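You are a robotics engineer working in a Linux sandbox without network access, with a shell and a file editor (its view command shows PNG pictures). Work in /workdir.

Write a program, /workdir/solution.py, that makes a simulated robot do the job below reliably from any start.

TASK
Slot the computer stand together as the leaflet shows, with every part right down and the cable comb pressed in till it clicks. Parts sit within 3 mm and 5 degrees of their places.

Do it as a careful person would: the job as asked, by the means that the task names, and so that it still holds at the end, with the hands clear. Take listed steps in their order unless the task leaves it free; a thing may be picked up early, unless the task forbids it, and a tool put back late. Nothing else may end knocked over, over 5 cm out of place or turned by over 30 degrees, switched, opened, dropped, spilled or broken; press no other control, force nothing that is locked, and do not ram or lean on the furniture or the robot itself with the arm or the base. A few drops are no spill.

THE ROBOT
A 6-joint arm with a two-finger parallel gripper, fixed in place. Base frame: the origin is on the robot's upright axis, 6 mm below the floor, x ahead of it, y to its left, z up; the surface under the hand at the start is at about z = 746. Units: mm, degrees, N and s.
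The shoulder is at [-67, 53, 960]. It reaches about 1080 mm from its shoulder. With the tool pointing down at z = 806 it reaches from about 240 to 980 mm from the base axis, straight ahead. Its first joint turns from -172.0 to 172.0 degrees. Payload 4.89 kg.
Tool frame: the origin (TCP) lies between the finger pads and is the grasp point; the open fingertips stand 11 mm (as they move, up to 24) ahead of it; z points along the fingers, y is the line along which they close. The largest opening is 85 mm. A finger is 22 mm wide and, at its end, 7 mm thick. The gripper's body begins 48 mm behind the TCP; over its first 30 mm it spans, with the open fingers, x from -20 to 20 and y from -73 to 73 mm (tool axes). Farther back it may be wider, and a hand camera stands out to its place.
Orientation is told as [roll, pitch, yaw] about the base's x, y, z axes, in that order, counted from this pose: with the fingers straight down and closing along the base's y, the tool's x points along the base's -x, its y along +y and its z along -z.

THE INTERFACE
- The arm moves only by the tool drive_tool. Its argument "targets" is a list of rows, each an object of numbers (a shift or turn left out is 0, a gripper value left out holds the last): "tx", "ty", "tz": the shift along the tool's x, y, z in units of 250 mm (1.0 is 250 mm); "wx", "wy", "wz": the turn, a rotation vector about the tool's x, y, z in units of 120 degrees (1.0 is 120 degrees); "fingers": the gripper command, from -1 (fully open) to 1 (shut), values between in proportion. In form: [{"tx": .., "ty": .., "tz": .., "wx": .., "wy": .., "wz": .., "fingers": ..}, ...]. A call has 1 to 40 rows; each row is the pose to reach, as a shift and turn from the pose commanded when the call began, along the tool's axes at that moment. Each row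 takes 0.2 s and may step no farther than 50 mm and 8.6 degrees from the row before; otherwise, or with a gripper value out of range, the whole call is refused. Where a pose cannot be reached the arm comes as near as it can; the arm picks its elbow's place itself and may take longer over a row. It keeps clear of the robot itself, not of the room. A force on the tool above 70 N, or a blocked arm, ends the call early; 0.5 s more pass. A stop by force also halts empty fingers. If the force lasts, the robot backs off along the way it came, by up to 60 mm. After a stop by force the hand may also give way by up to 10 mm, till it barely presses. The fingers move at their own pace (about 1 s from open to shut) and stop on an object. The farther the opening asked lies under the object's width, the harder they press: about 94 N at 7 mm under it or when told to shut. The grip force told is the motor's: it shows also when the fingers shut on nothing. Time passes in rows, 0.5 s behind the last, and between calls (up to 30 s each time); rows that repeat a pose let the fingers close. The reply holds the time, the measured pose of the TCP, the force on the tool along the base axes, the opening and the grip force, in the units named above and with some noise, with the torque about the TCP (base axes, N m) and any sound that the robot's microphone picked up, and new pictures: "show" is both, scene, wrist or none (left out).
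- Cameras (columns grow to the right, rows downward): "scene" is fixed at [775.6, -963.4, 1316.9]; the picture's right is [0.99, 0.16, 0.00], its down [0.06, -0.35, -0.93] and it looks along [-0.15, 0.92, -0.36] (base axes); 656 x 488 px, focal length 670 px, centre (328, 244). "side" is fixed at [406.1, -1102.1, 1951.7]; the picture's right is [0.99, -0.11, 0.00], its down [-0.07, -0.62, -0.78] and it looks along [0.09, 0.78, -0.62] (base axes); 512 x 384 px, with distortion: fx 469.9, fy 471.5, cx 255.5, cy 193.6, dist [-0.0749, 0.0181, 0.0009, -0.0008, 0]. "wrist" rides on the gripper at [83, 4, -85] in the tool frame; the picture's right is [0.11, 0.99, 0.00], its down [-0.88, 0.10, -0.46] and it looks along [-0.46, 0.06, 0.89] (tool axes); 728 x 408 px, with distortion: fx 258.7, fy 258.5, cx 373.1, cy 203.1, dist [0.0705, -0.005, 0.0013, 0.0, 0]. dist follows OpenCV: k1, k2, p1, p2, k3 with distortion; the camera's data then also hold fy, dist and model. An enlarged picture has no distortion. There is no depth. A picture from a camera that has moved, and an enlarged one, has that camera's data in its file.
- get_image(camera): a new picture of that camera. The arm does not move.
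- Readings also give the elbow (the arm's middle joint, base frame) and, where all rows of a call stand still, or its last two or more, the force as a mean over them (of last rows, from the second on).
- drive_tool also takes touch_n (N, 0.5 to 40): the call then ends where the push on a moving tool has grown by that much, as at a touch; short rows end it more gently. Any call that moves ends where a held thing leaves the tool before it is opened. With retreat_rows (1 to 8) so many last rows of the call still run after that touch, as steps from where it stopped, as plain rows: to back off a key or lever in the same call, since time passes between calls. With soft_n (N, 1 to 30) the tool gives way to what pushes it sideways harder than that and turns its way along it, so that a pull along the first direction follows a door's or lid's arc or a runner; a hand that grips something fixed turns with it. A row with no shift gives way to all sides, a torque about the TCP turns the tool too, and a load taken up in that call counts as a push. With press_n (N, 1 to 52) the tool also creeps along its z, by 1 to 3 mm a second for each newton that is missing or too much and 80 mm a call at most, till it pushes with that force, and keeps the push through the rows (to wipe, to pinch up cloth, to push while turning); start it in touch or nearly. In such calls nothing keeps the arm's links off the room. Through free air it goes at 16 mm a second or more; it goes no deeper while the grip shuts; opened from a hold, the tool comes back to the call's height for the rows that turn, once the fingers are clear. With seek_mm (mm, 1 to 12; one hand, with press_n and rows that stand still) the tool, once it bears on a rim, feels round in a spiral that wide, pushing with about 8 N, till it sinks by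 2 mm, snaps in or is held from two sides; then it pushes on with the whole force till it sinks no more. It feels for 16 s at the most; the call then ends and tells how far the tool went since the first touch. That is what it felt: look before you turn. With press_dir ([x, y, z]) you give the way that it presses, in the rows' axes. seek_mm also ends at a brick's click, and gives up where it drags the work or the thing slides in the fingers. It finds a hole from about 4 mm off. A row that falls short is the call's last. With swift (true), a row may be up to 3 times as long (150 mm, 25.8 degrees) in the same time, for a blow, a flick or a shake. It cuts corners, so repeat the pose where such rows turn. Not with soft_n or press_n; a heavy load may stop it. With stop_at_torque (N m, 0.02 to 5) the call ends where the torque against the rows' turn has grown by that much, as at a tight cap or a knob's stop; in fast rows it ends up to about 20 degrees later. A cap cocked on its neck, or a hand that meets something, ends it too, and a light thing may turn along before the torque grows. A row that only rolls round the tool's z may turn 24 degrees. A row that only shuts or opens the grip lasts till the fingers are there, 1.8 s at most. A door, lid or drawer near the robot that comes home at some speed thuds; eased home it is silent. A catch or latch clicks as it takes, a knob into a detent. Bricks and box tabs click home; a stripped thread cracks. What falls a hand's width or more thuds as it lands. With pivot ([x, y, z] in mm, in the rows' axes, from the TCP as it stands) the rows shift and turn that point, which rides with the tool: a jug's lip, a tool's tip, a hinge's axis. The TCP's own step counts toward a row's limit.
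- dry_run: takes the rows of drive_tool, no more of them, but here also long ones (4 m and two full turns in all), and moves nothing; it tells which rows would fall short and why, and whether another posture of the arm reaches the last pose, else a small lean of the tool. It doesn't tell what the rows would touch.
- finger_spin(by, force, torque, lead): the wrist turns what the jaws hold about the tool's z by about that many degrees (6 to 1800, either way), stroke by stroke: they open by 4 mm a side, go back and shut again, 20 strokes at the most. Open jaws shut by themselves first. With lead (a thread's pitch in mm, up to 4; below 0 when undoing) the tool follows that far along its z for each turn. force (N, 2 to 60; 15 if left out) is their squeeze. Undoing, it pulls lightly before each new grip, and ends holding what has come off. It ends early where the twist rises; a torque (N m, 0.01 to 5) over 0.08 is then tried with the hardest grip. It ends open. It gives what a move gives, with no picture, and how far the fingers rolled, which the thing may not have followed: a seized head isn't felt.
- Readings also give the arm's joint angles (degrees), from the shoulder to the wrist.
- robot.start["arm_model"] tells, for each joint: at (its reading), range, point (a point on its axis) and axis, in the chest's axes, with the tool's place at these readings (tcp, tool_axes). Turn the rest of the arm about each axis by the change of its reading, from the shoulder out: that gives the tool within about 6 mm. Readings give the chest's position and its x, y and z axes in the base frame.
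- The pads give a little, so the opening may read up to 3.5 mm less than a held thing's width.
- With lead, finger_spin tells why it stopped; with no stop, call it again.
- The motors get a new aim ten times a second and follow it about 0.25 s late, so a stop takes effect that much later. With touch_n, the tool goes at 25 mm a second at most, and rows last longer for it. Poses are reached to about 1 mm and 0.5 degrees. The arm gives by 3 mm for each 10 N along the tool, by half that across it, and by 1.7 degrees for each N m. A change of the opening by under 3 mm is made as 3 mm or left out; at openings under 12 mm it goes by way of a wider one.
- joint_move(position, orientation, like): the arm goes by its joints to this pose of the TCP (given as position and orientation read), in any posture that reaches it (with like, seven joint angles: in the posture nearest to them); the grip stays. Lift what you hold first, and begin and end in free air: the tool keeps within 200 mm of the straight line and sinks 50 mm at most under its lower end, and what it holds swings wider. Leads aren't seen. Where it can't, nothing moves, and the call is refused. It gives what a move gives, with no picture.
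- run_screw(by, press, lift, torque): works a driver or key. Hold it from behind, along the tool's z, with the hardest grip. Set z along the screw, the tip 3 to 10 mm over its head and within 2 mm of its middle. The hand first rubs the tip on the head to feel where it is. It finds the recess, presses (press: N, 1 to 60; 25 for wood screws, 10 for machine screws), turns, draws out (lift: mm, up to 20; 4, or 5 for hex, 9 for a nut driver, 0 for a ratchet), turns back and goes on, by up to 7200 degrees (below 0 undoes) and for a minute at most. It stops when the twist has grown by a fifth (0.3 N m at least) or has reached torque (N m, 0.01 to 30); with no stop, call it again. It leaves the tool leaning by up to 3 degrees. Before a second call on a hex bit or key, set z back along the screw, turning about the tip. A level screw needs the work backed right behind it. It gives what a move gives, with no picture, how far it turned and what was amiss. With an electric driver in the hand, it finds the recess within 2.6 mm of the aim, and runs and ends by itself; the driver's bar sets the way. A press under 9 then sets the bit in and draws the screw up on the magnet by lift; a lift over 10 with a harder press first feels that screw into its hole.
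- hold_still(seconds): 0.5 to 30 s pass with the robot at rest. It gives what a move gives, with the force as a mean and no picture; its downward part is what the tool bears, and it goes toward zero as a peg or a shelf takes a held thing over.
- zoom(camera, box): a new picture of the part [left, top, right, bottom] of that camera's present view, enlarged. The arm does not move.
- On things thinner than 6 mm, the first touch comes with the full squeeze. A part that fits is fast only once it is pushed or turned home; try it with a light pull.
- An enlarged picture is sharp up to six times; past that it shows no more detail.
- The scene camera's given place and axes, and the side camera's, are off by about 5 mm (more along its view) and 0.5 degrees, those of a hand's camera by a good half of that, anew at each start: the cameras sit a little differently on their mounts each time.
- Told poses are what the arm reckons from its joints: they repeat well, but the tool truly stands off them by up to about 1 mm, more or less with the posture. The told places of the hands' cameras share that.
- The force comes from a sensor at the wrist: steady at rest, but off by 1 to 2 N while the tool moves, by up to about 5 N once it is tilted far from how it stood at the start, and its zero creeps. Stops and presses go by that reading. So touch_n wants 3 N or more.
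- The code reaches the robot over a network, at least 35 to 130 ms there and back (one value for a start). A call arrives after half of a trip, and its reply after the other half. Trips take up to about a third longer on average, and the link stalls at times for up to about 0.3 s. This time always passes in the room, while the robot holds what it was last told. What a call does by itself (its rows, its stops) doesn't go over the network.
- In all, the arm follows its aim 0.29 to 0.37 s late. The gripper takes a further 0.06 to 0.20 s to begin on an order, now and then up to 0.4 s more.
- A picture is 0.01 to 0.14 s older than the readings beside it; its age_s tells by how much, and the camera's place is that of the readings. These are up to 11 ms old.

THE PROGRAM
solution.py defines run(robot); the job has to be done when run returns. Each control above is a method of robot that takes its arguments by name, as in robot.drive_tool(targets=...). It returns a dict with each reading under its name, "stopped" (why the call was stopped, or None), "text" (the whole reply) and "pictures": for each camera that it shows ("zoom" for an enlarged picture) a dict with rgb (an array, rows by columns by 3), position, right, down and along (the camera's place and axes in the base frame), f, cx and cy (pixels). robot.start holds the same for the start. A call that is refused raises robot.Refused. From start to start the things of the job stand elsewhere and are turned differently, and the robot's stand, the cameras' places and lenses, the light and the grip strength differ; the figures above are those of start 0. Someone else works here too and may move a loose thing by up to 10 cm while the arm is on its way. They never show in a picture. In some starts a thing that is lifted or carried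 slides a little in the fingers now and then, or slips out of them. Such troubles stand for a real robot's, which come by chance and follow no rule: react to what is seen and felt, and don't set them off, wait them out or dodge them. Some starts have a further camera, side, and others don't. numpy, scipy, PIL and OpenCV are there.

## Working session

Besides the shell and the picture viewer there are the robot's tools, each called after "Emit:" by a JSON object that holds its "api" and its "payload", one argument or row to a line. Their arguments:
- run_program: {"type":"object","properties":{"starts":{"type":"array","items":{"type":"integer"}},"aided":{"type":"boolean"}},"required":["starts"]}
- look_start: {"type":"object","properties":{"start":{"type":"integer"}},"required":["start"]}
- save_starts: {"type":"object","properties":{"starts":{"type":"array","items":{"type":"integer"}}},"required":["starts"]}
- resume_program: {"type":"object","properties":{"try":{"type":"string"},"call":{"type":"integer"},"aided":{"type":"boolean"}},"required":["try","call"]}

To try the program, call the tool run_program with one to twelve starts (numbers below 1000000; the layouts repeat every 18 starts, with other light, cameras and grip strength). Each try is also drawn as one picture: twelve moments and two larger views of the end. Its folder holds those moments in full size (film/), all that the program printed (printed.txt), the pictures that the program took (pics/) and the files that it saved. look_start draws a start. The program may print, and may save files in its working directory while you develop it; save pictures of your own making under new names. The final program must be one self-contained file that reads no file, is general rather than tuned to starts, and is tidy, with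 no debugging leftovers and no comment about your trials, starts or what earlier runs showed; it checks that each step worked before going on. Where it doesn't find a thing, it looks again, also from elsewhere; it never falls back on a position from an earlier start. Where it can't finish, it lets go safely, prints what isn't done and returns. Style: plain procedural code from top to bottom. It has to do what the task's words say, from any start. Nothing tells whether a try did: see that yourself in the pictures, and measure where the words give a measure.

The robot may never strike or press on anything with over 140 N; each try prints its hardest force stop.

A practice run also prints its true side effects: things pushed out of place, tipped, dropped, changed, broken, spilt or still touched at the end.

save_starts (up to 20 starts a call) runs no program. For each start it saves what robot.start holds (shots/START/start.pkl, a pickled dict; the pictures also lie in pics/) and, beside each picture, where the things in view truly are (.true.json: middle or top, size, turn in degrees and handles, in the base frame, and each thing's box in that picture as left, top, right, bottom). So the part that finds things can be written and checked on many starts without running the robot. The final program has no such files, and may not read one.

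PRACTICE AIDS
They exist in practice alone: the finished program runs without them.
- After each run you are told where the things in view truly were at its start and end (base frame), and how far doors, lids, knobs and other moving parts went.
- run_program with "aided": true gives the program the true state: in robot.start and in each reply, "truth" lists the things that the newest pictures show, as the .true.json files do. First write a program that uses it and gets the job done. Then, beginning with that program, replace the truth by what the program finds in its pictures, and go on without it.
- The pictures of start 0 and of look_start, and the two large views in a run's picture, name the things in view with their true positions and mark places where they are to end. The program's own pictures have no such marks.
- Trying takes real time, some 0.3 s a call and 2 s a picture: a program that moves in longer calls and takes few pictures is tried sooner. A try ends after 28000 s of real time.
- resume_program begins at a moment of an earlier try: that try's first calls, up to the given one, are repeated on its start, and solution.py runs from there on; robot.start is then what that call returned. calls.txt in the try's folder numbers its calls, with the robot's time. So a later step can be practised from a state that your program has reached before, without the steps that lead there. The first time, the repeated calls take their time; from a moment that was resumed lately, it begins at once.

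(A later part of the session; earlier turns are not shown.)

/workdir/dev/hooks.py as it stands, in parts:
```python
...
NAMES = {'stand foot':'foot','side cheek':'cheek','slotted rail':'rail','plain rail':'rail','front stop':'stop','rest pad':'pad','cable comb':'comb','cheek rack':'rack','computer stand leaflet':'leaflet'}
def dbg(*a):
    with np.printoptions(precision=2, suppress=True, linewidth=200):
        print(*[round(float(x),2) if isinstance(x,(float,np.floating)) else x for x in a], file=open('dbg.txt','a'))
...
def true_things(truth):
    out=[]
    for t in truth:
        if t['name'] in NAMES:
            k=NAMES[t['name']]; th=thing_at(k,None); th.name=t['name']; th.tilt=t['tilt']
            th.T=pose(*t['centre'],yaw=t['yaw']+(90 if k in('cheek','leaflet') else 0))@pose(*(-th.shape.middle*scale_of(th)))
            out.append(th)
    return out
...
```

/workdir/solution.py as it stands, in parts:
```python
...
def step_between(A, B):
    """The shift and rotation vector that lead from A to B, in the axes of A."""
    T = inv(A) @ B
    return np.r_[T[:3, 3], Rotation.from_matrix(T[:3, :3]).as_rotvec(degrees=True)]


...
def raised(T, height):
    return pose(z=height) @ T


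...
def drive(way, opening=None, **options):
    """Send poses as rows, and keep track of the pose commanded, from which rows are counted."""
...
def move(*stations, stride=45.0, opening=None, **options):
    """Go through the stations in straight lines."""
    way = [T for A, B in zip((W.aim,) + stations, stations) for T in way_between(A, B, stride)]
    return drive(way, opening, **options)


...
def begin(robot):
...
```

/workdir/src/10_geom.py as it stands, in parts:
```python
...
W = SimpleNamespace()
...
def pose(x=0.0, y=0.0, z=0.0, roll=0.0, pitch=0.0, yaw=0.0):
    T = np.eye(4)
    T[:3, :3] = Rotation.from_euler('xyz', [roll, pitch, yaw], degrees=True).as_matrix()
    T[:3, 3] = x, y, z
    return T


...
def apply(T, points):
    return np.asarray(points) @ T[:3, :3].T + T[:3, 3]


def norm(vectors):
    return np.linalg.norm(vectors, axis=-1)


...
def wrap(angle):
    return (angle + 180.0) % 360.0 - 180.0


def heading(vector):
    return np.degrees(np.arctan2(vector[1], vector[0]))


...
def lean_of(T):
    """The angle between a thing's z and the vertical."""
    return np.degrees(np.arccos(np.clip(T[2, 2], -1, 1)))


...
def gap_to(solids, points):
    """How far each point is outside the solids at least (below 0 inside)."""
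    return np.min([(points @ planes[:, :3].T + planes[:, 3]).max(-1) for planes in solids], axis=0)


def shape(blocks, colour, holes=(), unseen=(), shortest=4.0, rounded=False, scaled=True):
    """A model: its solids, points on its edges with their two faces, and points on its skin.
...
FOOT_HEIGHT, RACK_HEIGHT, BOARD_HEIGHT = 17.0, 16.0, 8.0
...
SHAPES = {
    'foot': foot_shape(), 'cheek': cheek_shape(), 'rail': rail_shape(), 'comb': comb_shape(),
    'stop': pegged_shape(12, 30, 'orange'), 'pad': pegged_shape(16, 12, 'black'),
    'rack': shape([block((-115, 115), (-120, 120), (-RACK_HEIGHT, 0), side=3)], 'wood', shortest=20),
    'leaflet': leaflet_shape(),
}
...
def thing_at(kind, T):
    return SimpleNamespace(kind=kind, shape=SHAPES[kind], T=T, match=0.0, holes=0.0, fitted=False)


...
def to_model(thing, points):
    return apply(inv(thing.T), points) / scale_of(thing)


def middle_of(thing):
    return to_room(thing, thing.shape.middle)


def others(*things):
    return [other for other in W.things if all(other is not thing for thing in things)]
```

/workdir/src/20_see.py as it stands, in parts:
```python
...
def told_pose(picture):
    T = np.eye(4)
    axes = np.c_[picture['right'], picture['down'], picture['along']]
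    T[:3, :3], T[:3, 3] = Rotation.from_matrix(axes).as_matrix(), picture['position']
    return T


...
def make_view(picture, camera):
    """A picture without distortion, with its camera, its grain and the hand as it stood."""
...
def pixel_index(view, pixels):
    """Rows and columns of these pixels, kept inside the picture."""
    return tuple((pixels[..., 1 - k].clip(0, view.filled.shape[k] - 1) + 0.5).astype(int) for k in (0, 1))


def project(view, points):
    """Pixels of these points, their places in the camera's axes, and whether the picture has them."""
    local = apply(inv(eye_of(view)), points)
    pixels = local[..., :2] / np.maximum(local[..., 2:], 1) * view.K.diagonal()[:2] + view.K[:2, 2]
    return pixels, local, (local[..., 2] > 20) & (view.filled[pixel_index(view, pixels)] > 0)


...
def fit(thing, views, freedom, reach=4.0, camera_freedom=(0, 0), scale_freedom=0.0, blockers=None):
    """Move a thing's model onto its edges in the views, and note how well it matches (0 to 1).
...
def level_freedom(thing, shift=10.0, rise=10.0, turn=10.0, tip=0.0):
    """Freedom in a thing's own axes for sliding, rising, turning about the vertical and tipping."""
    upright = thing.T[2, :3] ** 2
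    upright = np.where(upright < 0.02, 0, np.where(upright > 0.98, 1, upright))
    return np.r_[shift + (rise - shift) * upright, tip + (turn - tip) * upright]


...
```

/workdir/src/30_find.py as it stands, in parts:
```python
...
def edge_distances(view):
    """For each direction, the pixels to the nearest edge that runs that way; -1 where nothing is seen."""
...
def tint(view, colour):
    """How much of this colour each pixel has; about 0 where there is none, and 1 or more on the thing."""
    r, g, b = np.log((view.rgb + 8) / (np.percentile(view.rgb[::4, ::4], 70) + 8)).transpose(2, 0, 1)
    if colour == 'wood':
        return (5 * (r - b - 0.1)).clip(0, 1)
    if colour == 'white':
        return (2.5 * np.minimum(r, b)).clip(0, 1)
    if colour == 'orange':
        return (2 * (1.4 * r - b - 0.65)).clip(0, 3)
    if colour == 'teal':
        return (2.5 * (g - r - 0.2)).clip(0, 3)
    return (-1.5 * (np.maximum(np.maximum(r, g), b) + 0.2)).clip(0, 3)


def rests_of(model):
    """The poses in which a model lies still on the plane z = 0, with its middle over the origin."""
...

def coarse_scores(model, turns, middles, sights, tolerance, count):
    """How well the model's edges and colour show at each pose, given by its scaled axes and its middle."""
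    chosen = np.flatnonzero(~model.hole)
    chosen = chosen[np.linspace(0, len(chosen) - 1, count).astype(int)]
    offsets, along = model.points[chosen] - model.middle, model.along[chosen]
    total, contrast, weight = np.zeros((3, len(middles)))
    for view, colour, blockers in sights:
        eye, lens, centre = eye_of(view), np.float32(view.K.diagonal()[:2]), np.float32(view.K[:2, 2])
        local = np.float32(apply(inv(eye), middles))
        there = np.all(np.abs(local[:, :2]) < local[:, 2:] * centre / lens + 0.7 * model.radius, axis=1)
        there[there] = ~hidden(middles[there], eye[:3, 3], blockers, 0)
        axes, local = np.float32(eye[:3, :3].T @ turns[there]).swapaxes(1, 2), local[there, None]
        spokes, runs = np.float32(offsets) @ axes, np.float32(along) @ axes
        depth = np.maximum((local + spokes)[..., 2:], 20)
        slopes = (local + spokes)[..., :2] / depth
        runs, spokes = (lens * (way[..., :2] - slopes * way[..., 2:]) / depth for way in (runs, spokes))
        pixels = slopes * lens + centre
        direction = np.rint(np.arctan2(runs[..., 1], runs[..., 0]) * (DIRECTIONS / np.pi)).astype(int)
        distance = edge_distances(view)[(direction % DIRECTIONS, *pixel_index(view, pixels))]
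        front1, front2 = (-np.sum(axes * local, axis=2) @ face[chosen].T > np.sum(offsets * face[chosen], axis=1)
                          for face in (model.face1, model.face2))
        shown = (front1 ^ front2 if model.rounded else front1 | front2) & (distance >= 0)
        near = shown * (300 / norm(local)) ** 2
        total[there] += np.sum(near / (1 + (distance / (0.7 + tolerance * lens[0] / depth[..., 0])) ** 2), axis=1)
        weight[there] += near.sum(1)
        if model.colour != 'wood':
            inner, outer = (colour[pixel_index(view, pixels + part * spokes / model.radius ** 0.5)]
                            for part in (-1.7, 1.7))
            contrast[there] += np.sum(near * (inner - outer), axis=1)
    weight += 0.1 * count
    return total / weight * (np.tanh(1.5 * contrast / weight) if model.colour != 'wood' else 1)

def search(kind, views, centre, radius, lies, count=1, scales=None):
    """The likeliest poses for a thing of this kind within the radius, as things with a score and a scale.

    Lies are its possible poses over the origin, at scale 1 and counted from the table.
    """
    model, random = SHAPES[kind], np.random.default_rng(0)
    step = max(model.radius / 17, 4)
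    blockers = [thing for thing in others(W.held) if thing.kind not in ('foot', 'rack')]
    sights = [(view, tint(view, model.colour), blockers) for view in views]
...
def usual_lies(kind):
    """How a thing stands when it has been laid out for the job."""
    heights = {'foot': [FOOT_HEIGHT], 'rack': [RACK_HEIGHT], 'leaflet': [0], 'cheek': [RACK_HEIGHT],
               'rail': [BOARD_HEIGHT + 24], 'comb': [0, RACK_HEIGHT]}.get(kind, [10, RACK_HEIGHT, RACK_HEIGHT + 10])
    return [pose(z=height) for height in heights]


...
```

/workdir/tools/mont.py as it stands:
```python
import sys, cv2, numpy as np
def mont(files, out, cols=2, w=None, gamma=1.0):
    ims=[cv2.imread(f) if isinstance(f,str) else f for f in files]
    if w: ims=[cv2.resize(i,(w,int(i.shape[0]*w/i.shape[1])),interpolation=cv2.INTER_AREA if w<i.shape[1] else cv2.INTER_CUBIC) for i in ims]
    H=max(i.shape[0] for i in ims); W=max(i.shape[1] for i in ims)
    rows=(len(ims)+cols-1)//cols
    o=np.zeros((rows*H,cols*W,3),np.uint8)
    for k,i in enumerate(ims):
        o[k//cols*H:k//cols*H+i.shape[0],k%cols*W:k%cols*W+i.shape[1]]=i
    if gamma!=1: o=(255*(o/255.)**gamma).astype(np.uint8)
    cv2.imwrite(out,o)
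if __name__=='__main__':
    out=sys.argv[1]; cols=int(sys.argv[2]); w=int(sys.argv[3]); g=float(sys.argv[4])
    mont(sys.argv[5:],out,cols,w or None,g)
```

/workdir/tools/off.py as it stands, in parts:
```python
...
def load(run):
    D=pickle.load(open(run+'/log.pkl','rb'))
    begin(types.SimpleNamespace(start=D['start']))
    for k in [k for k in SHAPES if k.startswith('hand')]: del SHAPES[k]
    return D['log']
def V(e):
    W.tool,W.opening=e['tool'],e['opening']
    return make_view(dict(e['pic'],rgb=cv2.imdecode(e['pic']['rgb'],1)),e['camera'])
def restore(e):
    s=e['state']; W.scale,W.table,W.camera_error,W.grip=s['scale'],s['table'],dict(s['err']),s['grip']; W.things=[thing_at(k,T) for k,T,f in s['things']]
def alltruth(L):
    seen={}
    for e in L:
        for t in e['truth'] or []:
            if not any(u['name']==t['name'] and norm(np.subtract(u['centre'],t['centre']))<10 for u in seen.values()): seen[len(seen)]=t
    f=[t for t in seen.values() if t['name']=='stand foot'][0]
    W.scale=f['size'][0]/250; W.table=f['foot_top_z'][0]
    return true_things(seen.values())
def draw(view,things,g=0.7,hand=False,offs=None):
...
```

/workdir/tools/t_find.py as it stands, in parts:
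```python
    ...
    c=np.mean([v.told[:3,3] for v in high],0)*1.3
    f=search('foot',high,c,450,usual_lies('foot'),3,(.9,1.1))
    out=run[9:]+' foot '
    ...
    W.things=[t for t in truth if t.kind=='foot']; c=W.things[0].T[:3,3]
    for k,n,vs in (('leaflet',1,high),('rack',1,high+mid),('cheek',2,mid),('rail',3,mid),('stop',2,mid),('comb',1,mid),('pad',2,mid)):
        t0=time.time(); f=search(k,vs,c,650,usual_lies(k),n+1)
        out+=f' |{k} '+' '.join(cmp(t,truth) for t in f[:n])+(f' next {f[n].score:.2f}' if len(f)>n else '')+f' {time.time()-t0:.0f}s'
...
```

```bash
cd /workdir && python3 - <<'EOF'
s=open('src/30_find.py').read()
s=s.replace("chosen = np.flatnonzero(~model.hole)","chosen = np.flatnonzero(~model.hole | (model is SHAPES['foot']))")
s=s.replace("near = shown * (300 / norm(local)) ** 2","near = shown * np.minimum(1, 12 * model.radius / norm(local)) ** 2")
s=s.replace("""    r, g, b = np.log((view.rgb + 8) / (np.percentile(view.rgb[::4, ::4], 70) + 8)).transpose(2, 0, 1)""",
"""    level = np.percentile(view.rgb[::4, ::4], 40 if colour == 'white' else 70)
    r, g, b = np.log((view.rgb + 8) / (level + 8)).transpose(2, 0, 1)""")
s=s.replace("(2.5 * np.minimum(r, b)).clip(0, 1)","(2 * np.minimum(r, b)).clip(0, 3)")
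old=s[s.index("def search"):]
new='''def lies_of(kind, any_face=False):
    """The ways a thing may lie: its pose on what bears it, and the height of that over the table."""
    rests = rests_of(SHAPES[kind])
    if any_face:
        rests = [T for T in rests if apply(T, SHAPES[kind].middle)[2] < 25]
        rests = [T for T in rests if kind == 'cheek' or min(T[2, :2]) > -0.01]
        lies = list(product(rests, (0, BOARD_HEIGHT, RACK_HEIGHT)))
    else:
        heights = {'foot': [0], 'rack': [0], 'leaflet': [0], 'cheek': [], 'rail': [BOARD_HEIGHT]}
        lies = list(product([pose(z=-SHAPES[kind].skin[:, 2].min())], heights.get(kind, [0, RACK_HEIGHT])))
    return lies + [(pose(), RACK_HEIGHT)] * (kind in ('cheek', 'stop', 'pad'))


def plate_gaps(places):
    """How far each place is, seen from above, outside the foot and the rack."""
    gaps = np.full(len(places), 1000.0)
    for thing in W.things:
        if thing.kind in ('foot', 'rack'):
            local = np.abs(to_model(thing, places)) - thing.shape.skin.max(0)
            gaps = np.minimum(gaps, local[:, :2].max(1))
    return gaps


def seeds_for(kind, sights, grid, lies):
    """Rows of a middle, a lie and the colour seen there, where the thing could be."""
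    model, seeds = SHAPES[kind], []
    heights = np.array([apply(T, model.middle)[2] + support for T, support in lies]) * W.scale
    for level in np.unique(np.round(heights / 8)):
        places, total, weight = grid + [0, 0, 8 * level], 0.25 * (kind == 'leaflet'), 0.3
        for view, colour, _ in sights:
            pixels, _, there = project(view, places)
            there &= edge_distances(view)[(0, *pixel_index(view, pixels))] >= 0
            total, weight = total + there * colour[pixel_index(view, pixels)].clip(0, 1.5), weight + there
        share = total / weight
        likely = np.flatnonzero(share > 0.25)
        for thing in others(W.held):
            likely = likely[gap_to(thing.shape.solids, to_model(thing, places[likely])) > 0]
        for lie in np.flatnonzero(np.round(heights / 8) == level):
            outward = 1 if lies[lie][1] == RACK_HEIGHT else -1
            borne = likely[outward * plate_gaps(places[likely]) < 5]
            seeds.append(np.c_[grid[borne] + [0, 0, heights[lie]], [lie] * len(borne), share[borne]])
    return np.concatenate(seeds)


def search(kind, views, centre, radius, count, any_face=False, any_scale=False, apart=25.0):
    """The likeliest poses for a thing of this kind within the radius, as things with a score and a scale."""
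    model, lies, random = SHAPES[kind], lies_of(kind, any_face), np.random.default_rng(0)
    step = min(max(model.radius / 20, 4), radius / 8)
    blockers = [thing for thing in others(W.held) if thing.kind not in ('foot', 'rack')]
    sights = [(view, tint(view, model.colour), blockers) for view in views]
    grid = np.array(list(product(*[np.arange(-radius, radius, step)] * 2, [0.0])))
    seeds = seeds_for(kind, sights, grid[norm(grid) < radius] + [*centre[:2], W.table], lies) if views else []
    if not len(seeds):
        return []
    size = min(100000 if any_scale else 60000, int(len(seeds) * model.radius / 2))
    seeds = random.choice(seeds, size, p=seeds[:, 4] ** 3 / np.sum(seeds[:, 4] ** 3))
    scales = (0.88, 1.12) if any_scale else (W.scale, W.scale)
    # A guess: its middle, yaw, scale and lie. The best of each neighbourhood breeds the next round.
    guesses = np.c_[seeds[:, :3], random.uniform(0, 360, size), random.uniform(*scales, size), seeds[:, 3]]
    spread = step * np.array([1, 1, 1 if any_scale else 0.1, 70 / model.radius, 0.005, 0])
    for part, points, cells in ((1, 40, 600), (0.7, 80, 200), (0.5, 120, 80), (0.3, 160, 40), (0.2, 160, 40)):
        guesses[:, 4] = guesses[:, 4].clip(*scales)
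        turns = Rotation.from_rotvec(guesses[:, 3:4] * [0, 0, 1], degrees=True).as_matrix()
        turns = turns @ np.array([T[:3, :3] for T, _ in lies])[guesses[:, 5].astype(int)]
        scores = np.concatenate([
            coarse_scores(model, turns[some] * guesses[some, 4, None, None], guesses[some, :3], sights,
                          part * step, points)
            for some in np.array_split(np.arange(len(guesses)), len(guesses) // 2000 + 1)])
        order = np.argsort(-scores)
        cell = np.round(guesses[order][:, [0, 1, 3, 5]] / [3 * step, 3 * step, 30, 1])
        kept = order[np.sort(np.unique(cell, axis=0, return_index=True)[1])[:cells]]
        best, children = guesses[kept], np.repeat(guesses[kept], int(300 / cells ** 0.5), axis=0)
        guesses = np.r_[best, children + random.normal(size=children.shape) * spread * part * 0.7]
    found = []
    for guess, turn, score in zip(best, turns[kept], scores[kept]):
        thing = thing_at(kind, pose(*guess[:3] - guess[4] * turn @ model.middle))
        thing.T[:3, :3], thing.guess, thing.score = turn, guess, score
        if not any(norm(other.guess[:2] - guess[:2]) < apart if apart else other.guess[5] == guess[5]
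                   and abs(wrap(2 * (other.guess[3] - guess[3]))) < 40 for other in found):
            found.append(thing)
    return found[:count]


'''
s=s.replace(old,new)
open('src/30_find.py','w').write(s)
s=open('tools/t_find.py').read()
s=s.replace("search('foot',high,c,450,usual_lies('foot'),3,(.9,1.1))","search('foot',high,c,450,2,any_scale=True)").replace("t.scale","t.guess[4]")
s=s.replace("search(k,vs,c,650,usual_lies(k),n+1)","search(k,vs,c,650,n+1)").replace("('leaflet',1,high)","('leaflet',1,high+[make_view(W.robot.start['pictures']['scene'],'scene')])")
open('tools/t_find.py','w').write(s)
EOF
export OMP_NUM_THREADS=1; R=(runs/009* runs/01[01]*); time (python3 tools/t_find.py ${R[@]:0:8} > v/o1 & python3 tools/t_find.py ${R[@]:8} > v/o2; wait); cat v/o1 v/o2 | sed 's/ [0-9]*s / /g; s/|rack[^!|]*|/|/; s/|cheek[^!|]*|/|/; s/|rail[^!|]*|/|/; s/|stop[^!|]*|/|/; s/|comb[^!|]*|/|/'
```

```text
start0 foot 0.59(7,-0) s+0.02 0.49(328,11)!! s-0.07 |leaflet 0.54(8,-1) next 0.42 |pad 0.38(12,-0)!! 0.26(221,80)!! next 0.25 8s
start14 foot 0.69(9,-0)!! s+0.01 0.46(293,90)!! s-0.02 |leaflet 0.47(17,-0) next 0.45 |rack 0.77(646,-89)!! next 0.75 |cheek 0.44(550,-88)!! 0.43(599,90)!! next 0.43 |stop 0.44(7,2)!! 0.29(2,-89)!! |pad 0.36(7,-2)!! 0.26(8,12)!! next 0.22 8s
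start1 foot 0.65(6,0) s+0.00 0.46(278,-85)!! s-0.03 |leaflet 0.82(3,0) next 0.38 |pad 0.35(1,-1) 0.28(3,-0) next 0.22 7s
start3 foot 0.58(2,-1) s+0.01 0.47(296,-86)!! s-0.04 |leaflet 0.73(4,1) next 0.34 |pad 0.37(1,4) 0.34(1,5) 8s
start10 foot 0.63(6,0) s+0.00 0.42(271,1)!! s+0.02 |leaflet 0.55(13,-0) next 0.41 |pad 0.30(1,-1) 0.28(9,1)!! next 0.19 7s
start12 foot 0.61(5,1) s+0.01 0.50(269,-5)!! s+0.10 |leaflet 0.67(2,0) next 0.45 |pad 0.45(1,-0) 0.43(1,-0) next 0.25 8s
start13 foot 0.69(9,-0)!! s-0.00 0.51(294,-7)!! s-0.05 |leaflet 0.58(14,-0) next 0.36 |pad 0.40(0,0) 0.29(140,-33)!! next 0.27 7s
start15 foot 0.60(11,0)!! s-0.01 0.44(299,-1)!! s-0.08 |leaflet 0.53(18,-3) next 0.46 |pad 0.29(2,-7) 0.27(11,2)!! next 0.24 8s
start17 foot 0.63(7,0)!! s+0.02 0.47(292,-41)!! s+0.17 |leaflet 0.65(14,1) next 0.36 |pad 0.39(1,-4) 0.32(294,88)!! next 0.28 6s
start2 foot 0.68(8,-1)!! s+0.01 0.46(293,89)!! s-0.04 |leaflet 0.57(15,-0) next 0.45 |pad 0.38(0,0) 0.35(309,-3)!! next 0.24 8s
start4 foot 0.70(9,1)!! s-0.00 0.46(264,-65)!! s-0.02 |leaflet 0.56(11,1) next 0.35 |pad 0.45(1,0) 0.41(0,1) next 0.24 8s
start5 foot 0.70(4,0) s-0.01 0.46(276,-16)!! s-0.02 |leaflet 0.55(10,-3) next 0.31 |pad 0.25(10,-3)!! 0.23(1,-2) next 0.22 6s
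start6 foot 0.59(9,1)!! s+0.02 0.48(301,68)!! s-0.09 |leaflet 0.75(7,-0) next 0.42 |pad 0.43(3,0) 0.31(3,-0) next 0.27 5s
start7 foot 0.69(11,1)!! s+0.01 0.48(274,86)!! s-0.02 |leaflet 0.45(18,-5) next 0.33 |pad 0.29(1,2) 0.27(11,4)!! next 0.20 7s
start8 foot 0.63(6,-0) s-0.00 0.49(245,84)!! s-0.03 |leaflet 0.59(1,0) next 0.37 |pad 0.42(1,-2) 0.38(0,2) 8s
start9 foot 0.69(5,0) s+0.00 0.44(262,79)!! s-0.13 |leaflet 0.62(1,1) next 0.36 |pad 0.40(2,-2) 0.25(10,10)!! next 0.23 7s
real	4m45.366s
user	8m57.224s
sys	0m1.067s
```

```bash
cd /workdir && cat > tools/t_x.py <<'EOF'
exec(open('/workdir/tools/off.py').read())
ims=[]
for run in ('runs/011_start7','runs/011_start17','runs/011_start2'):
    L=load(run); E=[e for e in L if e['tag'] in('high','mid')]
    truth=alltruth(E); W.camera_error=dict([e for e in L if e['tag']=='mid'][0]['state']['err'])
    W.things=[t for t in truth if t.kind!='pad']; mid=[V(e) for e in E if e['tag']=='mid']
    for p in [t for t in truth if t.kind=='pad']:
        f=search('pad',mid,middle_of(p),40,1)
        print(run,p.T[2,3]-W.table,[(t.score,middle_of(t)-middle_of(p)) for t in f])
        vs=sorted([v for v in mid if project(v,middle_of(p)[None])[2][0]],key=lambda v:norm(v.told[:3,3]-middle_of(p)))
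        for v in (vs*3)[:5]:
            c=project(v,middle_of(p)[None])[0][0]
            im=cv2.resize(cv2.getRectSubPix(draw(v,[]),(50,50),tuple(c)),(150,150),interpolation=cv2.INTER_CUBIC); ims.append(im)
mont(ims,'v/a.png',10,120)
EOF
python3 tools/t_x.py
```

```text
runs/011_start7 10.927999999999997 [(np.float64(0.2868068452747184), array([ 0.31,  1.46, -0.47]))]
runs/011_start7 16.927999999999997 [(np.float64(0.2741678191003216), array([2.09, 0.6 , 9.99]))]
runs/011_start17 9.059999999999945 [(np.float64(0.2789655979721519), array([ 0.19,  1.09, -0.32]))]
runs/011_start17 15.059999999999945 [(np.float64(0.3984927543065743), array([ 0.22,  0.3 , -0.33]))]
runs/011_start2 9.063999999999965 [(np.float64(0.09969492577117808), array([22.19, 18.57,  0.06]))]
runs/011_start2 14.063999999999965 [(np.float64(0.38708783951885), array([0.27, 0.3 , 0.1 ]))]
```

View /workdir/v/a.png

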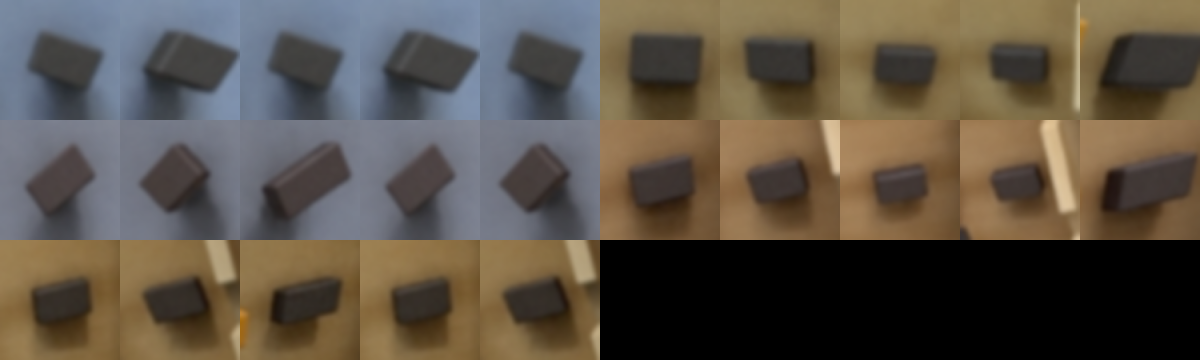

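```bash
cd /workdir && cat tools/shotsum.py; cat > tools/t_x.py <<'EOF'
exec(open('/workdir/tools/off.py').read())
import json
for st in range(18):
    T=[]
    for f in glob.glob(f'shots/{st}/**/*.true.json',recursive=True):
        d=json.load(open(f)); d=d if isinstance(d,list) else d.get('things',d)
        for t in d:
            if not any(u['name']==t['name'] and u['centre']==t['centre'] for u in T if 'centre' in u and 'centre' in t): T.append(t)
    S=pickle.load(open(f'shots/{st}/start.pkl','rb'))
    eye=told_pose(S['pictures']['scene']); spot=eye[:3,3]+eye[:3,2]*(742-eye[2,3])/eye[2,2]
    f=[t for t in T if t['name']=='stand foot'][0]; az=heading(f['centre'])
    print(st,f'spot {norm(spot[:2]):.0f}/{heading(spot):.0f} hand {norm(S["position"][:2]):.0f}/{heading(S["position"]):.0f}/{S["position"][2]:.0f} foot {norm(f["centre"][:2]):.0f}/{az:.0f}',' '.join(f"{NAMES[t['name']][:2]}{norm(t['centre'][:2]):.0f}/{wrap(heading(t['centre'])-az):.0f}" for t in T if t['name'] in NAMES and NAMES[t['name']] not in('foot',)))
print(S['arm_model'])
EOF
python3 tools/t_x.py
```

```text
import pickle, json, sys
for i in sorted(map(int,sys.argv[1:]),key=lambda i:(i%18,i)):
    s=pickle.load(open(f'shots/{i}/start.pkl','rb'))
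    T={}
    for c in s['pictures']:
        for t in json.load(open(f'shots/{i}/pics/000_{c}.true.json'))['things']:
            T[(t['name'],tuple(t['centre']))]=t
    print(i,i%18, s['position'], len(s['pictures']),[t['size'][0] for t in T.values() if t['name']=='stand foot'],'; '.join(f"{t['name'].split()[-1] if 'rail' not in t['name'] else t['name'][:4]} {[int(x) for x in t['centre']]} {int(t.get('yaw'))} {t.get('tilt') or ''}" for k,t in sorted(T.items()) if 'size' in t and t['name'] in('cable comb','front stop','rest pad','stand foot','plain rail')))
0 spot 744/44 hand 625/74/1070 foot 719/20 ch726/33 ch714/29 ra828/-18 ra805/-14 ra881/-21 st873/18 st699/20 pa543/27 pa705/25 co792/7
1 spot 888/50 hand 496/56/1075 foot 738/35 ch822/27 ch791/24 ra808/-25 ra782/-20 ra802/-16 st572/9 st729/18 pa989/19 pa762/21 co851/9 ra770/22
2 spot 718/53 hand 600/61/1005 foot 730/36 ch723/32 ch708/28 ra805/-25 ra729/-16 ra754/-20 st533/2 st686/20 pa662/42 pa696/24 co581/10 ra699/26
3 spot 885/56 hand 575/15/1022 foot 685/37 ch702/34 ch684/30 ra735/-20 ra696/-17 ra758/-26 st879/22 st654/21 pa474/10 pa669/26 co583/15
4 spot 760/45 hand 545/42/1040 foot 742/31 ch698/29 ch687/25 ra826/-21 ra793/-19 ra859/-24 st570/3 st674/17 pa909/16 pa679/21 co837/2 ra681/23
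5 spot 711/38 hand 486/63/1006 foot 690/20 ch781/29 ch752/26 ra781/-19 ra739/-14 ra832/-22 st699/18 pa650/39 pa726/23 co867/4 ra734/24
6 spot 891/73 hand 458/68/1055 foot 821/56 ch904/25 ch875/22 ra862/-18 ra888/-21 ra806/-14 st704/27 st819/15 pa674/20 pa848/19 co673/10
7 spot 817/47 hand 472/36/1006 foot 757/32 ch847/26 ch819/23 ra840/-21 ra844/-24 ra814/-18 st864/33 st769/16 pa779/37 pa795/20 co855/13
8 spot 874/53 hand 587/62/1035 foot 691/30 ch743/28 ch721/24 ra782/-25 ra740/-19 ra812/-27 st514/16 st678/16 pa504/-4 pa700/21 co639/7 ra705/22
9 spot 1015/61 hand 608/73/1055 foot 814/38 ch788/27 ch790/23 ra939/-16 ra983/-19 ra901/-13 st780/36 st805/16 pa691/-9 pa796/20 co706/4 ra793/21
10 spot 620/59 hand 609/41/1017 foot 674/50 ch805/28 ch776/24 ra752/-27 ra730/-24 ra700/-17 st588/27 st721/17 pa623/32 pa750/21 co649/10 le945/2
11 spot 861/39 hand 643/4/1053 foot 799/21 ch788/31 ch775/28 ra929/-20 ra862/-18 ra823/-13 st605/17 st759/20 pa1045/22 pa766/24 co868/15
12 spot 729/50 hand 602/53/1078 foot 652/27 ch684/33 ch691/29 ra823/-23 ra796/-20 ra761/-14 st490/30 st719/21 pa486/12 pa702/25 co824/24 ra698/27
13 spot 903/48 hand 575/56/1033 foot 728/33 ch748/30 ch738/26 ra734/-27 ra711/-20 ra767/-30 st854/34 st732/17 pa549/-0 pa732/22 co611/10 ra735/23
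14 spot 636/60 hand 506/76/1056 foot 668/45 ch631/36 ch608/31 ra729/-27 ra776/-32 ra705/-23 st451/13 st574/20 pa736/23 pa590/26 co798/2 ra595/28
15 spot 926/54 hand 458/28/992 foot 785/29 ch751/30 ch741/26 ra825/-20 ra803/-17 ra878/-21 st598/5 st734/16 pa585/-1 pa736/21 co698/3 ra737/23
16 spot 942/50 hand 547/76/1033 foot 708/32 ch787/29 ch749/27 ra734/-23 ra778/-25 ra672/-20 st849/35 st676/20 pa566/12 pa715/24 co770/20 ra725/25
17 spot 1039/63 hand 478/93/1015 foot 766/42 ch873/26 ch862/23 ra782/-23 ra760/-16 ra805/-26 st870/10 st843/16 pa645/19 pa852/19 co773/6
{'at': [84.23, -0.54, 0.0, 109.53, 108.94, 89.94, 84.25], 'range': [[-170.0, 170.0], [-95.0, 112.0], [0.0, 0.0], [2.0, 164.0], [-66.0, 273.0], [-170.0, 170.0], [-175.0, 175.0]], 'point': [[60.0, 0.0, 0.0], [-77.3, 13.9, 0.0], [-77.3, 13.9, 0.0], [52.6, -3.3, 425.0], [89.9, 365.5, 297.4], [-36.5, 378.3, 297.4], [-26.5, 477.7, 197.4]], 'axis': [[0.0, 0.0, 1.0], [-0.9949, 0.1005, 0.0], [0.0, 0.0, 0.0], [-0.9949, 0.1005, 0.0], [0.9949, -0.1005, 0.0], [-0.1005, -0.9949, 0.0009], [-0.0011, -0.0008, -1.0]], 'slides': [False, False, False, False, False, False, False], 'tcp': [-26.7, 477.6, 55.3], 'tool_axes': [[-1.0, 0.0003, 0.0011], [0.0003, 1.0, -0.0008], [-0.0011, -0.0008, -1.0]]}
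```

```bash
cd /workdir && python3 - <<'EOF'
s=open('src/30_find.py').read()
s=s.replace("def coarse_scores(model, turns, middles, sights, tolerance, count):\n    \"\"\"How well the model's edges and colour show at each pose, given by its scaled axes and its middle.\"\"\"",
"def coarse_scores(model, turns, middles, floors, sights, tolerance, count):\n    \"\"\"How well the model's edges and colour show at each pose: scaled axes, middle and height of its floor.\"\"\"")
s=s.replace("""    total, contrast, weight = np.zeros((3, len(middles)))
""","""    above = turns[:, 2] @ offsets.T > (floors - middles[:, 2] - 2)[:, None]
    total, contrast, weight = np.zeros((3, len(middles)))
""")
s=s.replace("else front1 | front2) & (distance >= 0)","else front1 | front2) & (distance >= 0) & above[there]")
s=s.replace("""        turns = turns @ np.array([T[:3, :3] for T, _ in lies])[guesses[:, 5].astype(int)]
""","""        turns = turns @ np.array([T[:3, :3] for T, _ in lies])[guesses[:, 5].astype(int)]
        floors = W.table + W.scale * np.array([support or -99 for _, support in lies])[guesses[:, 5].astype(int)]
""")
s=s.replace("""guesses[some, :3], sights,
                          part * step, points)""","""guesses[some, :3], floors[some],
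                          sights, part * step, points)""")
open('src/30_find.py','w').write(s)
EOF
cat > tools/t_close.py <<'EOF'
exec(open('/workdir/tools/off.py').read())
for run in sys.argv[1:]:
    L=load(run); groups=[]
    for i,e in enumerate(L):
        if e['tag'] in('stop','pad','comb'):
            if i and L[i-1]['tag']==e['tag'] and len(groups[-1])<2: groups[-1].append(e)
            else: groups.append([e])
    out=run[9:]
    for g in groups:
        restore(g[0]); k=g[0]['tag']; vs=[V(e) for e in g]
        tr=[t for t in true_things(g[-1]['truth']) if t.kind==k]
        if not tr: continue
        u=min(tr,key=lambda t:norm(project(vs[-1],middle_of(t)[None])[0][0]-np.array(vs[-1].rgb.shape[1::-1])/2))
        W.things=[t for t in W.things if norm(middle_of(t)-middle_of(u))>15]
        t0=time.time(); f=search(k,vs,middle_of(u)+[4,-5,0],22,4,True,apart=0)
        out+=f'\n   {k} {time.time()-t0:.0f}s '
        for t in f:
            fit(t,vs,level_freedom(t,rise=1.0),3)
            out+=f' [{t.score:.2f} m{t.match:.2f} d{norm(middle_of(t)-middle_of(u)):.1f} l{lean_of(t.T):.0f}]'
    print(out,flush=True)
EOF
export OMP_NUM_THREADS=1; (python3 tools/t_close.py runs/009_start14 runs/009_start0 runs/011_start4 > v/o1 & python3 tools/t_close.py runs/011_start{5,13,15} > v/o2; wait); cat v/o1 v/o2
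```

```text
start14
   stop 1s  [0.48 m0.59 d7.2 l180] [0.45 m0.90 d4.6 l0] [0.36 m0.46 d4.1 l180] [0.31 m0.36 d1.2 l90]
   stop 1s  [0.54 m0.91 d4.6 l0] [0.44 m0.55 d8.3 l180] [0.34 m0.49 d11.8 l90] [0.32 m0.41 d5.1 l0]
   pad 2s  [0.19 m0.13 d14.4 l0] [0.18 m0.30 d8.1 l0] [0.17 m0.28 d14.6 l90] [0.15 m0.22 d11.8 l50]
   pad 1s  [0.36 m0.45 d11.1 l52] [0.33 m0.54 d9.1 l180] [0.33 m0.41 d11.8 l0] [0.29 m0.43 d10.2 l62]
   comb 1s  [0.56 m0.79 d6.1 l90] [0.51 m0.68 d4.7 l0] [0.51 m0.55 d7.4 l90] [0.50 m0.48 d15.5 l90]
start0
   stop 1s  [0.56 m0.94 d2.2 l0] [0.55 m0.62 d10.4 l180] [0.44 m0.35 d1.9 l180] [0.41 m0.42 d9.6 l180]
   stop 1s  [0.54 m0.80 d1.7 l0] [0.47 m0.52 d10.7 l180] [0.43 m0.34 d11.4 l0] [0.38 m0.42 d11.6 l180]
   pad 1s  [0.54 m0.55 d4.9 l50] [0.51 m0.33 d8.4 l50] [0.49 m0.53 d10.4 l180] [0.49 m0.35 d3.4 l90]
   pad 1s  [0.62 m0.18 d14.8 l63] [0.61 m0.22 d15.1 l0] [0.61 m0.27 d12.8 l180] [0.59 m0.31 d12.5 l90]
   comb 1s  [0.76 m0.92 d0.9 l0] [0.64 m0.76 d1.7 l90] [0.64 m0.83 d1.2 l180] [0.63 m0.56 d7.4 l90]
start4
   comb 1s  [0.73 m0.92 d1.0 l0] [0.59 m0.84 d1.5 l180] [0.56 m0.58 d7.3 l90] [0.54 m0.77 d1.1 l90]
   stop 1s  [0.51 m0.95 d0.7 l0] [0.49 m0.63 d8.9 l180] [0.36 m0.40 d2.5 l180] [0.35 m0.39 d7.9 l180]
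   stop 1s  [0.58 m0.89 d0.8 l0] [0.46 m0.59 d10.3 l180] [0.30 m0.47 d10.5 l180] [0.30 m0.44 d2.8 l0]
   pad 1s  [0.44 m0.95 d0.8 l0] [0.37 m0.62 d9.2 l180] [0.34 m0.40 d7.8 l50] [0.34 m0.57 d7.3 l50]
   pad 1s  [0.60 m0.88 d0.4 l0] [0.40 m0.56 d9.6 l180] [0.34 m0.45 d10.4 l50] [0.33 m0.56 d7.5 l63]
start5
   comb 1s  [0.58 m0.82 d2.7 l0] [0.46 m0.79 d2.1 l180] [0.43 m0.68 d2.9 l90] [0.42 m0.61 d3.2 l180]
   stop 1s  [0.67 m0.94 d1.0 l0] [0.56 m0.62 d9.1 l180] [0.40 m0.36 d7.8 l0] [0.39 m0.38 d3.0 l180]
   stop 1s  [0.71 m0.94 d0.5 l0] [0.55 m0.62 d10.1 l180] [0.42 m0.53 d9.0 l90] [0.39 m0.51 d2.9 l0]
   pad 1s  [0.32 m0.91 d1.1 l0] [0.26 m0.48 d10.6 l51] [0.24 m0.59 d9.3 l180] [0.23 m0.54 d7.4 l63]
   pad 1s  [0.33 m0.60 d9.2 l180] [0.32 m0.46 d11.6 l50] [0.28 m0.60 d6.6 l62] [0.23 m0.50 d9.8 l0]
start13
   comb 1s  [0.73 m0.89 d1.1 l0] [0.57 m0.79 d1.3 l180] [0.56 m0.69 d1.5 l90] [0.55 m0.60 d6.1 l180]
   stop 1s  [0.61 m0.89 d0.9 l0] [0.52 m0.55 d10.2 l180] [0.40 m0.42 d9.5 l180] [0.40 m0.37 d2.2 l180]
   stop 1s  [0.69 m0.88 d1.0 l0] [0.58 m0.57 d11.6 l180] [0.51 m0.42 d11.2 l0] [0.51 m0.52 d3.3 l0]
   pad 1s  [0.47 m0.92 d0.7 l0] [0.47 m0.61 d10.6 l180] [0.44 m0.52 d7.3 l51] [0.42 m0.44 d12.6 l50]
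   pad 1s  [0.46 m0.36 d12.0 l50] [0.43 m0.35 d15.8 l50] [0.42 m0.56 d10.7 l180] [0.40 m0.27 d16.1 l63]
start15
   comb 1s  [0.77 m0.92 d1.0 l0] [0.61 m0.85 d0.6 l180] [0.57 m0.73 d1.3 l90] [0.50 m0.57 d7.9 l90]
   stop 1s  [0.58 m0.91 d0.9 l0] [0.51 m0.60 d10.4 l180] [0.39 m0.49 d9.3 l90] [0.37 m0.39 d3.0 l180]
   stop 1s  [0.66 m0.91 d1.4 l0] [0.53 m0.62 d10.1 l180] [0.42 m0.47 d4.1 l90] [0.36 m0.48 d10.2 l0]
   pad 1s  [0.31 m0.90 d1.2 l0] [0.30 m0.57 d9.6 l180] [0.30 m0.56 d7.0 l51] [0.29 m0.46 d11.4 l50]
   pad 1s  [0.41 m0.56 d10.8 l180] [0.31 m0.41 d14.1 l50] [0.27 m0.51 d7.3 l63] [0.25 m0.43 d12.7 l0]
```

```bash
cd /workdir
for s in 8 12; do echo == $s; grep -A9 "look cheek\|look rail" runs/011_start$s/dbg.txt | head -40 | grep -v "clear\|base" | sed 's/array//; s/  */ /g' | cut -c1-170; done
```

```text
== 8
look cheek 0.82 0.0 [-0.31 -0.29 -0.03 -0. -0. -0.11]
 grip [-0.34 0.55 0.41 0.1 0.1 0.29] 8.4 None [0.24 0.16 1.07]
 grip 0.87 [-0.49 -0.02 -0.86 0.01 0.68 0.14] true (([-0.14, -0.14, 0.02]), 0)
 hover 0.86 [-0.72 0.06 -0.91 -0.17 1.09 0.17] true (([0.02, 0.15, 0.01]), 0)
 touch [ 0.34 -0.48 0.28 -0. -0.1 -0.11] [ 1.2 -0.1 -1. ] True
 press [ 0.57 -0.5 0.28 -0. -0.1 -0.11] [-3.79 -1.19 16.32] []
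 check 0.87 [ 0.42 -0.56 -0. -0.06 -0.06 0.26]
look cheek 0.84 0.0 [ 0.89 -0.34 0.11 -0. -0. -0.1 ]
 grip [-0.24 -0.03 0.32 -0. -0.1 0.1 ] 8.4 None [ 0.37 -0.41 1.03]
 grip 0.85 [-1.13 0.04 -1.15 -0.29 1.14 0.1 ] true (([-0.9 , 0.3 , -0.11]), 0)
 hover 0.85 [-1.27 -0.03 -0.74 -0.15 0.98 0.27] true (([0.16, 0.55, 0.09]), 0)
 touch [ 0.42 -0.08 0.44 0.1 -0.1 -0.21] [ 0.2 -0.4 1.4] True
 press [ 0.61 0.03 0.34 0.1 -0.1 -0.21] [-3.15 -2.39 16.35] []
 check 0.87 [ 0.03 0.35 -0.13 0.13 -0.18 0.03]
look rail 0.89 0.0 [ 0.14 0.06 0.24 -0. 0. 0.41]
 grip [ 0.38 -0.12 0.5 -0.1 0.1 0.21] 18.6 None [ 0.06 -0.12 1.53]
 grip 0.94 [ 0. 0.2 -1.82 0.01 -0.09 0.24] true (([-0.14, -0.2 , -0.24]), 0)
 hover 0.89 [ 0.01 -0.09 -2.63 -0.01 0.16 0.2 ] true (([-0.89, -0.04, -0.84]), 0)
 touch [ 0.17 0.07 1.84 0. 0. -0.06] [ 0.9 -1.1 1.5] True
 press [ 0.22 0.17 1.74 0.1 0. -0.16] [-3.02 -1.91 16.95] []
 check 0.93 [-0.39 0.09 0.29 0.02 -0.34 0.14]
look rail 0.88 0.86 [ 0.19 0.41 0.5 0. -0. 0.49]
 grip [-0.08 0.02 -0.04 0. -0.2 -0.21] 18.6 None [ 0.09 -0.37 1.34]
 grip 0.93 [-0.08 -0.46 -1.61 -0. 0.53 0.06] true (([-0.2 , -0.39, -0.5 ]), 0)
 hover 0.91 [-0.27 0.35 -1.36 0.01 0.2 0.2 ] true (([ 0.24, -0.53, -0.7 ]), 0)
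 touch [-0.62 0.22 1.93 -0.1 0.1 -0.05] [ 1. -0.2 1.6] True
 press [-0.59 0.1 1.93 0. 0.1 -0.05] [-2.93 -4.4 17.08] []
 check 0.96 [-0.71 0.05 0.85 0.21 -0.03 0.14]
look rail 0.92 0.87 [ 0.22 0.71 0.03 0. -0. 0.66]
 grip [ 0.3 0.1 -0.3 0.2 -0. 0.26] 18.6 None [ 0.61 -0.11 1.06]
 grip 0.94 [-0.06 -0.43 -1.33 0. 0.2 0.25] true (([-0.23, -0.56, -0.04]), 0)
== 12
look cheek 0.82 0.0 [ 0.83 -0.09 -0.76 -0. 0. 0.04]
 grip [-0.52 0.09 0.19 -0.1 0. 0.04] 8.8 None [0.27 0.13 0.59]
 grip 0.86 [ 1.47 0.18 2.2 -0.58 -2.2 0.02] true (([0.09, 0.66, 0.76]), 0)
 hover 0.87 [-0.02 0.83 0.02 0.13 -0.05 0.13] true (([-0.39, -0.32, 0.57]), 0)
 touch [ 0.13 -0.36 -0.19 0.1 0. 0.18] [-0.5 0.3 0.8] True
 press [ 0.3 -0.64 -0.2 0.1 -0.1 0.18] [-3.76 -1.22 16.82] []
 check 0.82 [ 0.38 -0.19 0.28 -0.06 -0.5 0.24]
look cheek 0.83 0.0 [-0.39 0.3 0.65 -0. -0. -0.01]
 grip [ 0.54 -0.41 -0.29 -0. 0.1 -0.21] 8.8 None [0.48 0.26 0.7 ]
 grip 0.84 [-3.79 0.1 -0.37 -0.33 2.97 -0.1 ] true (([-0. , 0.21, -0.65]), 1)
 hover 0.84 [ 0.28 0.09 -1.25 -0.34 -0. -0.01] true (([-0.08, 0. , -0.75]), 0)
 touch [ 0.18 0.34 0.66 0.1 -0. -0.13] [-0.5 -0.2 0.7] True
 press [ 0.12 0.26 0.66 0.1 -0. -0.13] [-3.97 -1.02 16.9 ] []
 check 0.89 [ 0.48 0.72 -0.17 0.04 -0.9 0.05]
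look rail 0.97 0.0 [ 0.08 0.13 -0.39 0. -0. -0.1 ]
 grip [-0.01 -0.06 0.41 -0.1 0. 0. ] 19.6 None [0.03 0.15 0.84]
 grip 0.86 [-0.01 0.42 -2. 0.02 0.92 -0.17] true (([0.36, 0.68, 0.39]), 0)
 hover 0.92 [ 0. 0.34 -1.28 0.01 1.1 -0.12] true (([-0.09, -0.22, 0.39]), 0)
 touch [-0.96 0.6 18.18 -0. 0. 0.13] [ 0. -1.7 0.4] True
 press [-1.73 0.35 14.18 0.2 -0.3 0.13] [-7.64 -6.13 14.57] []
 check 0.95 [ 0. 0.72 13.56 -0.13 0.05 0.19]
look rail 0.97 0.87 [-0.19 -0.37 -1.19 -0. 0. -0.17]
 grip [ 0.69 0.6 0.51 -0.2 0.1 0.13] 19.6 None [ 0.44 -0.22 0.55]
 grip 0.92 [-0.01 -0.35 0.52 -0.03 0.43 0.04] true (([-0.29, 0.05, 1.19]), 0)
 hover 0.9 [-0.66 -0.73 0.63 -0.04 0.34 0.05] true (([-0.44, -0.89, 0.79]), 0)
 touch [-0.06 0.33 7.71 0.1 0. -0.09] [ 0.8 -1.1 0.3] True
 press [-0.56 0.62 7. 0.1 0.6 -0.09] [-4.11 -4.18 15.86] []
 check 0.75 [ 0.28 0.14 5.45 0.29 -2.23 -0.11]
look rail 0.97 0.93 [ 0.2 0.21 -1. 0. 0. 0.16]
 grip [ 0.19 -0.04 -0.4 -0.2 0.1 0.26] 19.6 None [0.24 0.23 0.01]
 grip 0.92 [-0.15 0.42 0.38 0.03 -0.44 0.16] true (([0.21, 0.62, 1. ]), 0)
```

```bash
cd /workdir && grep -n "touch_n': 10" -A3 runs/011_start12/moves.txt | sed -n 16,19p | cut -c1-330; ls runs/011_start12; grep -n "touch_n" runs/011_start12/calls.txt | sed -n 7,8p | cut -c1-200
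```

```text
71:158 195.7 drive_tool 11 {'touch_n': 10} [577.7, 300.6, 866.5] [0.0, 0.0, 35.3] F [0.0, -1.7, 0.4] [-0.05, 0.18, 0.03] w 19.6 51.0 j7 -18.1 ["stopped in row 6: the force on the tool changed by as much as was asked; the commanded pose now lies on the row's line, as far along as the tool got"]
72-159 197.6 drive_tool 6 {'press_n': 20} [577.2, 299.9, 862.5] [0.2, -0.3, 35.3] F [-8.8, -7.7, 18.9] [0.17, 0.14, 0.06] w 19.6 51.1 j7 -18.3 []
73-160 199.1 drive_tool 4 {'press_n': 2} [578.0, 300.5, 863.4] [0.0, 0.1, 35.3] F [-1.9, -3.1, 1.8] [-0.09, 0.18, 0.03] w 19.6 50.9 j7 -18.1 []
74-161 200.9 drive_tool 1 {} [578.0, 300.5, 863.5] [0.0, 0.1, 35.3] F [-0.2, 0.1, 0.2] [-0.01, -0.03, 0.02] w 33.6 0.1 j7 -18.1 []
calls.txt
dbg.txt
film
film.png
log.pkl
moves.txt
pics
printed.txt
solution.py
```

```bash
cd /workdir && sed -n 156,159p runs/011_start12/calls.txt | cut -c1-150; cat > dev/exp.py <<'EOF'
def run(robot):
    begin(robot); H=W.tool.copy(); G=raised(H,-27.7)
    def rep(tag,r):
        known=('clock','position','orientation','wrist_','mean force','gripper_width','grip_force','joint','elbow','chest')
        dbg('  ',tag,step_between(G,W.tool),G[:3,:3].T@W.force,round(r['clock']),[l[:150] for l in r['text'].split('\n') if not l.startswith(known)] if tag!='touch' else '')
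    for dy in (-3,-2,-1,0,1,2,3):
        move(H@pose(y=dy),H@pose(y=dy)); r=move(G@pose(y=dy,z=3),stride=2,touch_n=5); dbg('dy',dy); rep('touch',r); move(raised(W.aim,H[2,3]-W.aim[2,3]),stride=6)
    for name,opt,n in (('soft',dict(press_n=15,soft_n=1.5),12),('seek',dict(press_n=15,seek_mm=4),4),('softrow',None,0)):
        for dy in (-2,2):
            move(H@pose(y=dy),H@pose(y=dy)); r=move(G@pose(y=dy,z=3),stride=2,touch_n=5); dbg(name,dy); rep('touch',r)
            if opt: r=drive([W.aim]*n,**opt)
            else: r=move(G@pose(y=dy,z=3),stride=1,touch_n=15,soft_n=1.5)
            rep(name,r); move(raised(W.aim,H[2,3]-W.aim[2,3]),stride=6)
EOF
cat src/*.py dev/exp.py dev/hooks.py > solution.py
```

```text
156 192.4 s zoom
157 193.8 s drive_tool
158 195.7 s drive_tool
159 197.6 s drive_tool
```

Emit:
{"api": "resume_program", "payload": {
  "try": "011_start12",
  "call": 157,
  "aided": true
}}

```text
start 12: the program crashed; ended at 194 s after 0 calls; force stops 0; side effects: rs rail1 is still touched; picture: runs/012_start12/film.png
truly, at the start (base frame, mm): stand foot middle [579.0, 300.0, 754.0], turned 35.0 degrees; side cheek middle [333.0, 598.0, 808.0], turned -23.0 degrees; side cheek middle [378.0, 578.0, 808.0], turned -23.0 degrees; slotted rail middle [821.0, 62.0, 765.0], turned -151.0 degrees; plain rail middle [790.0, 100.0, 765.0], turned 26.0 degrees; slotted rail middle [741.0, 174.0, 765.0], turned 24.0 degrees; front stop middle [264.0, 413.0, 765.0], turned -115.0 degrees; front stop middle [479.0, 536.0, 771.0], turned 157.0 degrees; rest pad middle [373.0, 311.0, 756.0], turned 85.0 degrees; rest pad middle [424.0, 559.0, 762.0], turned 157.0 degrees; cable comb middle [513.0, 645.0, 771.0], turned 85.0 degrees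; cheek rack middle [410.0, 565.0, 753.0], turned -23.0 degrees
truly, at the end (base frame, mm): stand foot middle [579.0, 300.0, 754.0], turned 35.0 degrees; side cheek middle [502.0, 246.0, 809.0], turned 35.0 degrees; side cheek middle [656.0, 355.0, 809.0], turned 35.0 degrees; slotted rail middle [821.0, 62.0, 765.0], turned -151.0 degrees; plain rail middle [579.0, 301.0, 856.0], turned 35.0 degrees; slotted rail middle [741.0, 174.0, 765.0], turned 24.0 degrees; front stop middle [264.0, 413.0, 765.0], turned -115.0 degrees; front stop middle [479.0, 536.0, 771.0], turned 157.0 degrees; rest pad middle [373.0, 311.0, 756.0], turned 85.0 degrees; rest pad middle [424.0, 559.0, 762.0], turned 157.0 degrees; cable comb middle [599.0, 272.0, 765.0], turned 35.0 degrees; rail board middle [781.0, 123.0, 749.0], turned -61.0 degrees; cheek rack middle [410.0, 565.0, 753.0], turned -23.0 degrees; computer stand leaflet middle [812.0, 552.0, 878.0], turned -38.0 degrees
truly, parts that move: door lever turns from 0 (shut) to 40 (open) degrees: -0 at the start, -0 to -0 on the way, -0 at the end
Traceback (most recent call last):
  File "solution.py", line 786, in run
    try: _run(spy)
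         ~~~~^^^^^
  File "solution.py", line 737, in run
    begin(robot); H=W.tool.copy(); G=raised(H,-27.7)
    ~~~~~^^^^^^^
  File "solution.py", line 730, in begin
    W.mount = inv(W.tool) @ told_pose(start['pictures']['wrist'])
                                      ~~~~~~~~~~~~~~~~~^^^^^^^^^
KeyError: 'wrist'
```

```bash
cd /workdir && cat $(ls -d runs/012*)/dbg.txt | sed 's/  */ /g' | cut -c1-330
```

```text
Traceback (most recent call last):
 File "solution.py", line 786, in run
 try: _run(spy)
 ~~~~^^^^^
 File "solution.py", line 737, in run
 begin(robot); H=W.tool.copy(); G=raised(H,-27.7)
 ~~~~~^^^^^^^
 File "solution.py", line 730, in begin
 W.mount = inv(W.tool) @ told_pose(start['pictures']['wrist'])
 ~~~~~~~~~~~~~~~~~^^^^^^^^^
KeyError: 'wrist'

real 0.0 robot 0 pics 0 calls 0
```

```bash
cd /workdir && sed -i "s|    begin(robot); H=|    now=robot.start; robot.start=pickle.load(open('/workdir/runs/011_start12/log.pkl','rb'))['start']; begin(robot); take_readings(now); W.aim=W.tool; H=|" dev/exp.py && cat src/*.py dev/exp.py dev/hooks.py > solution.py
```

```text
(no output)
```

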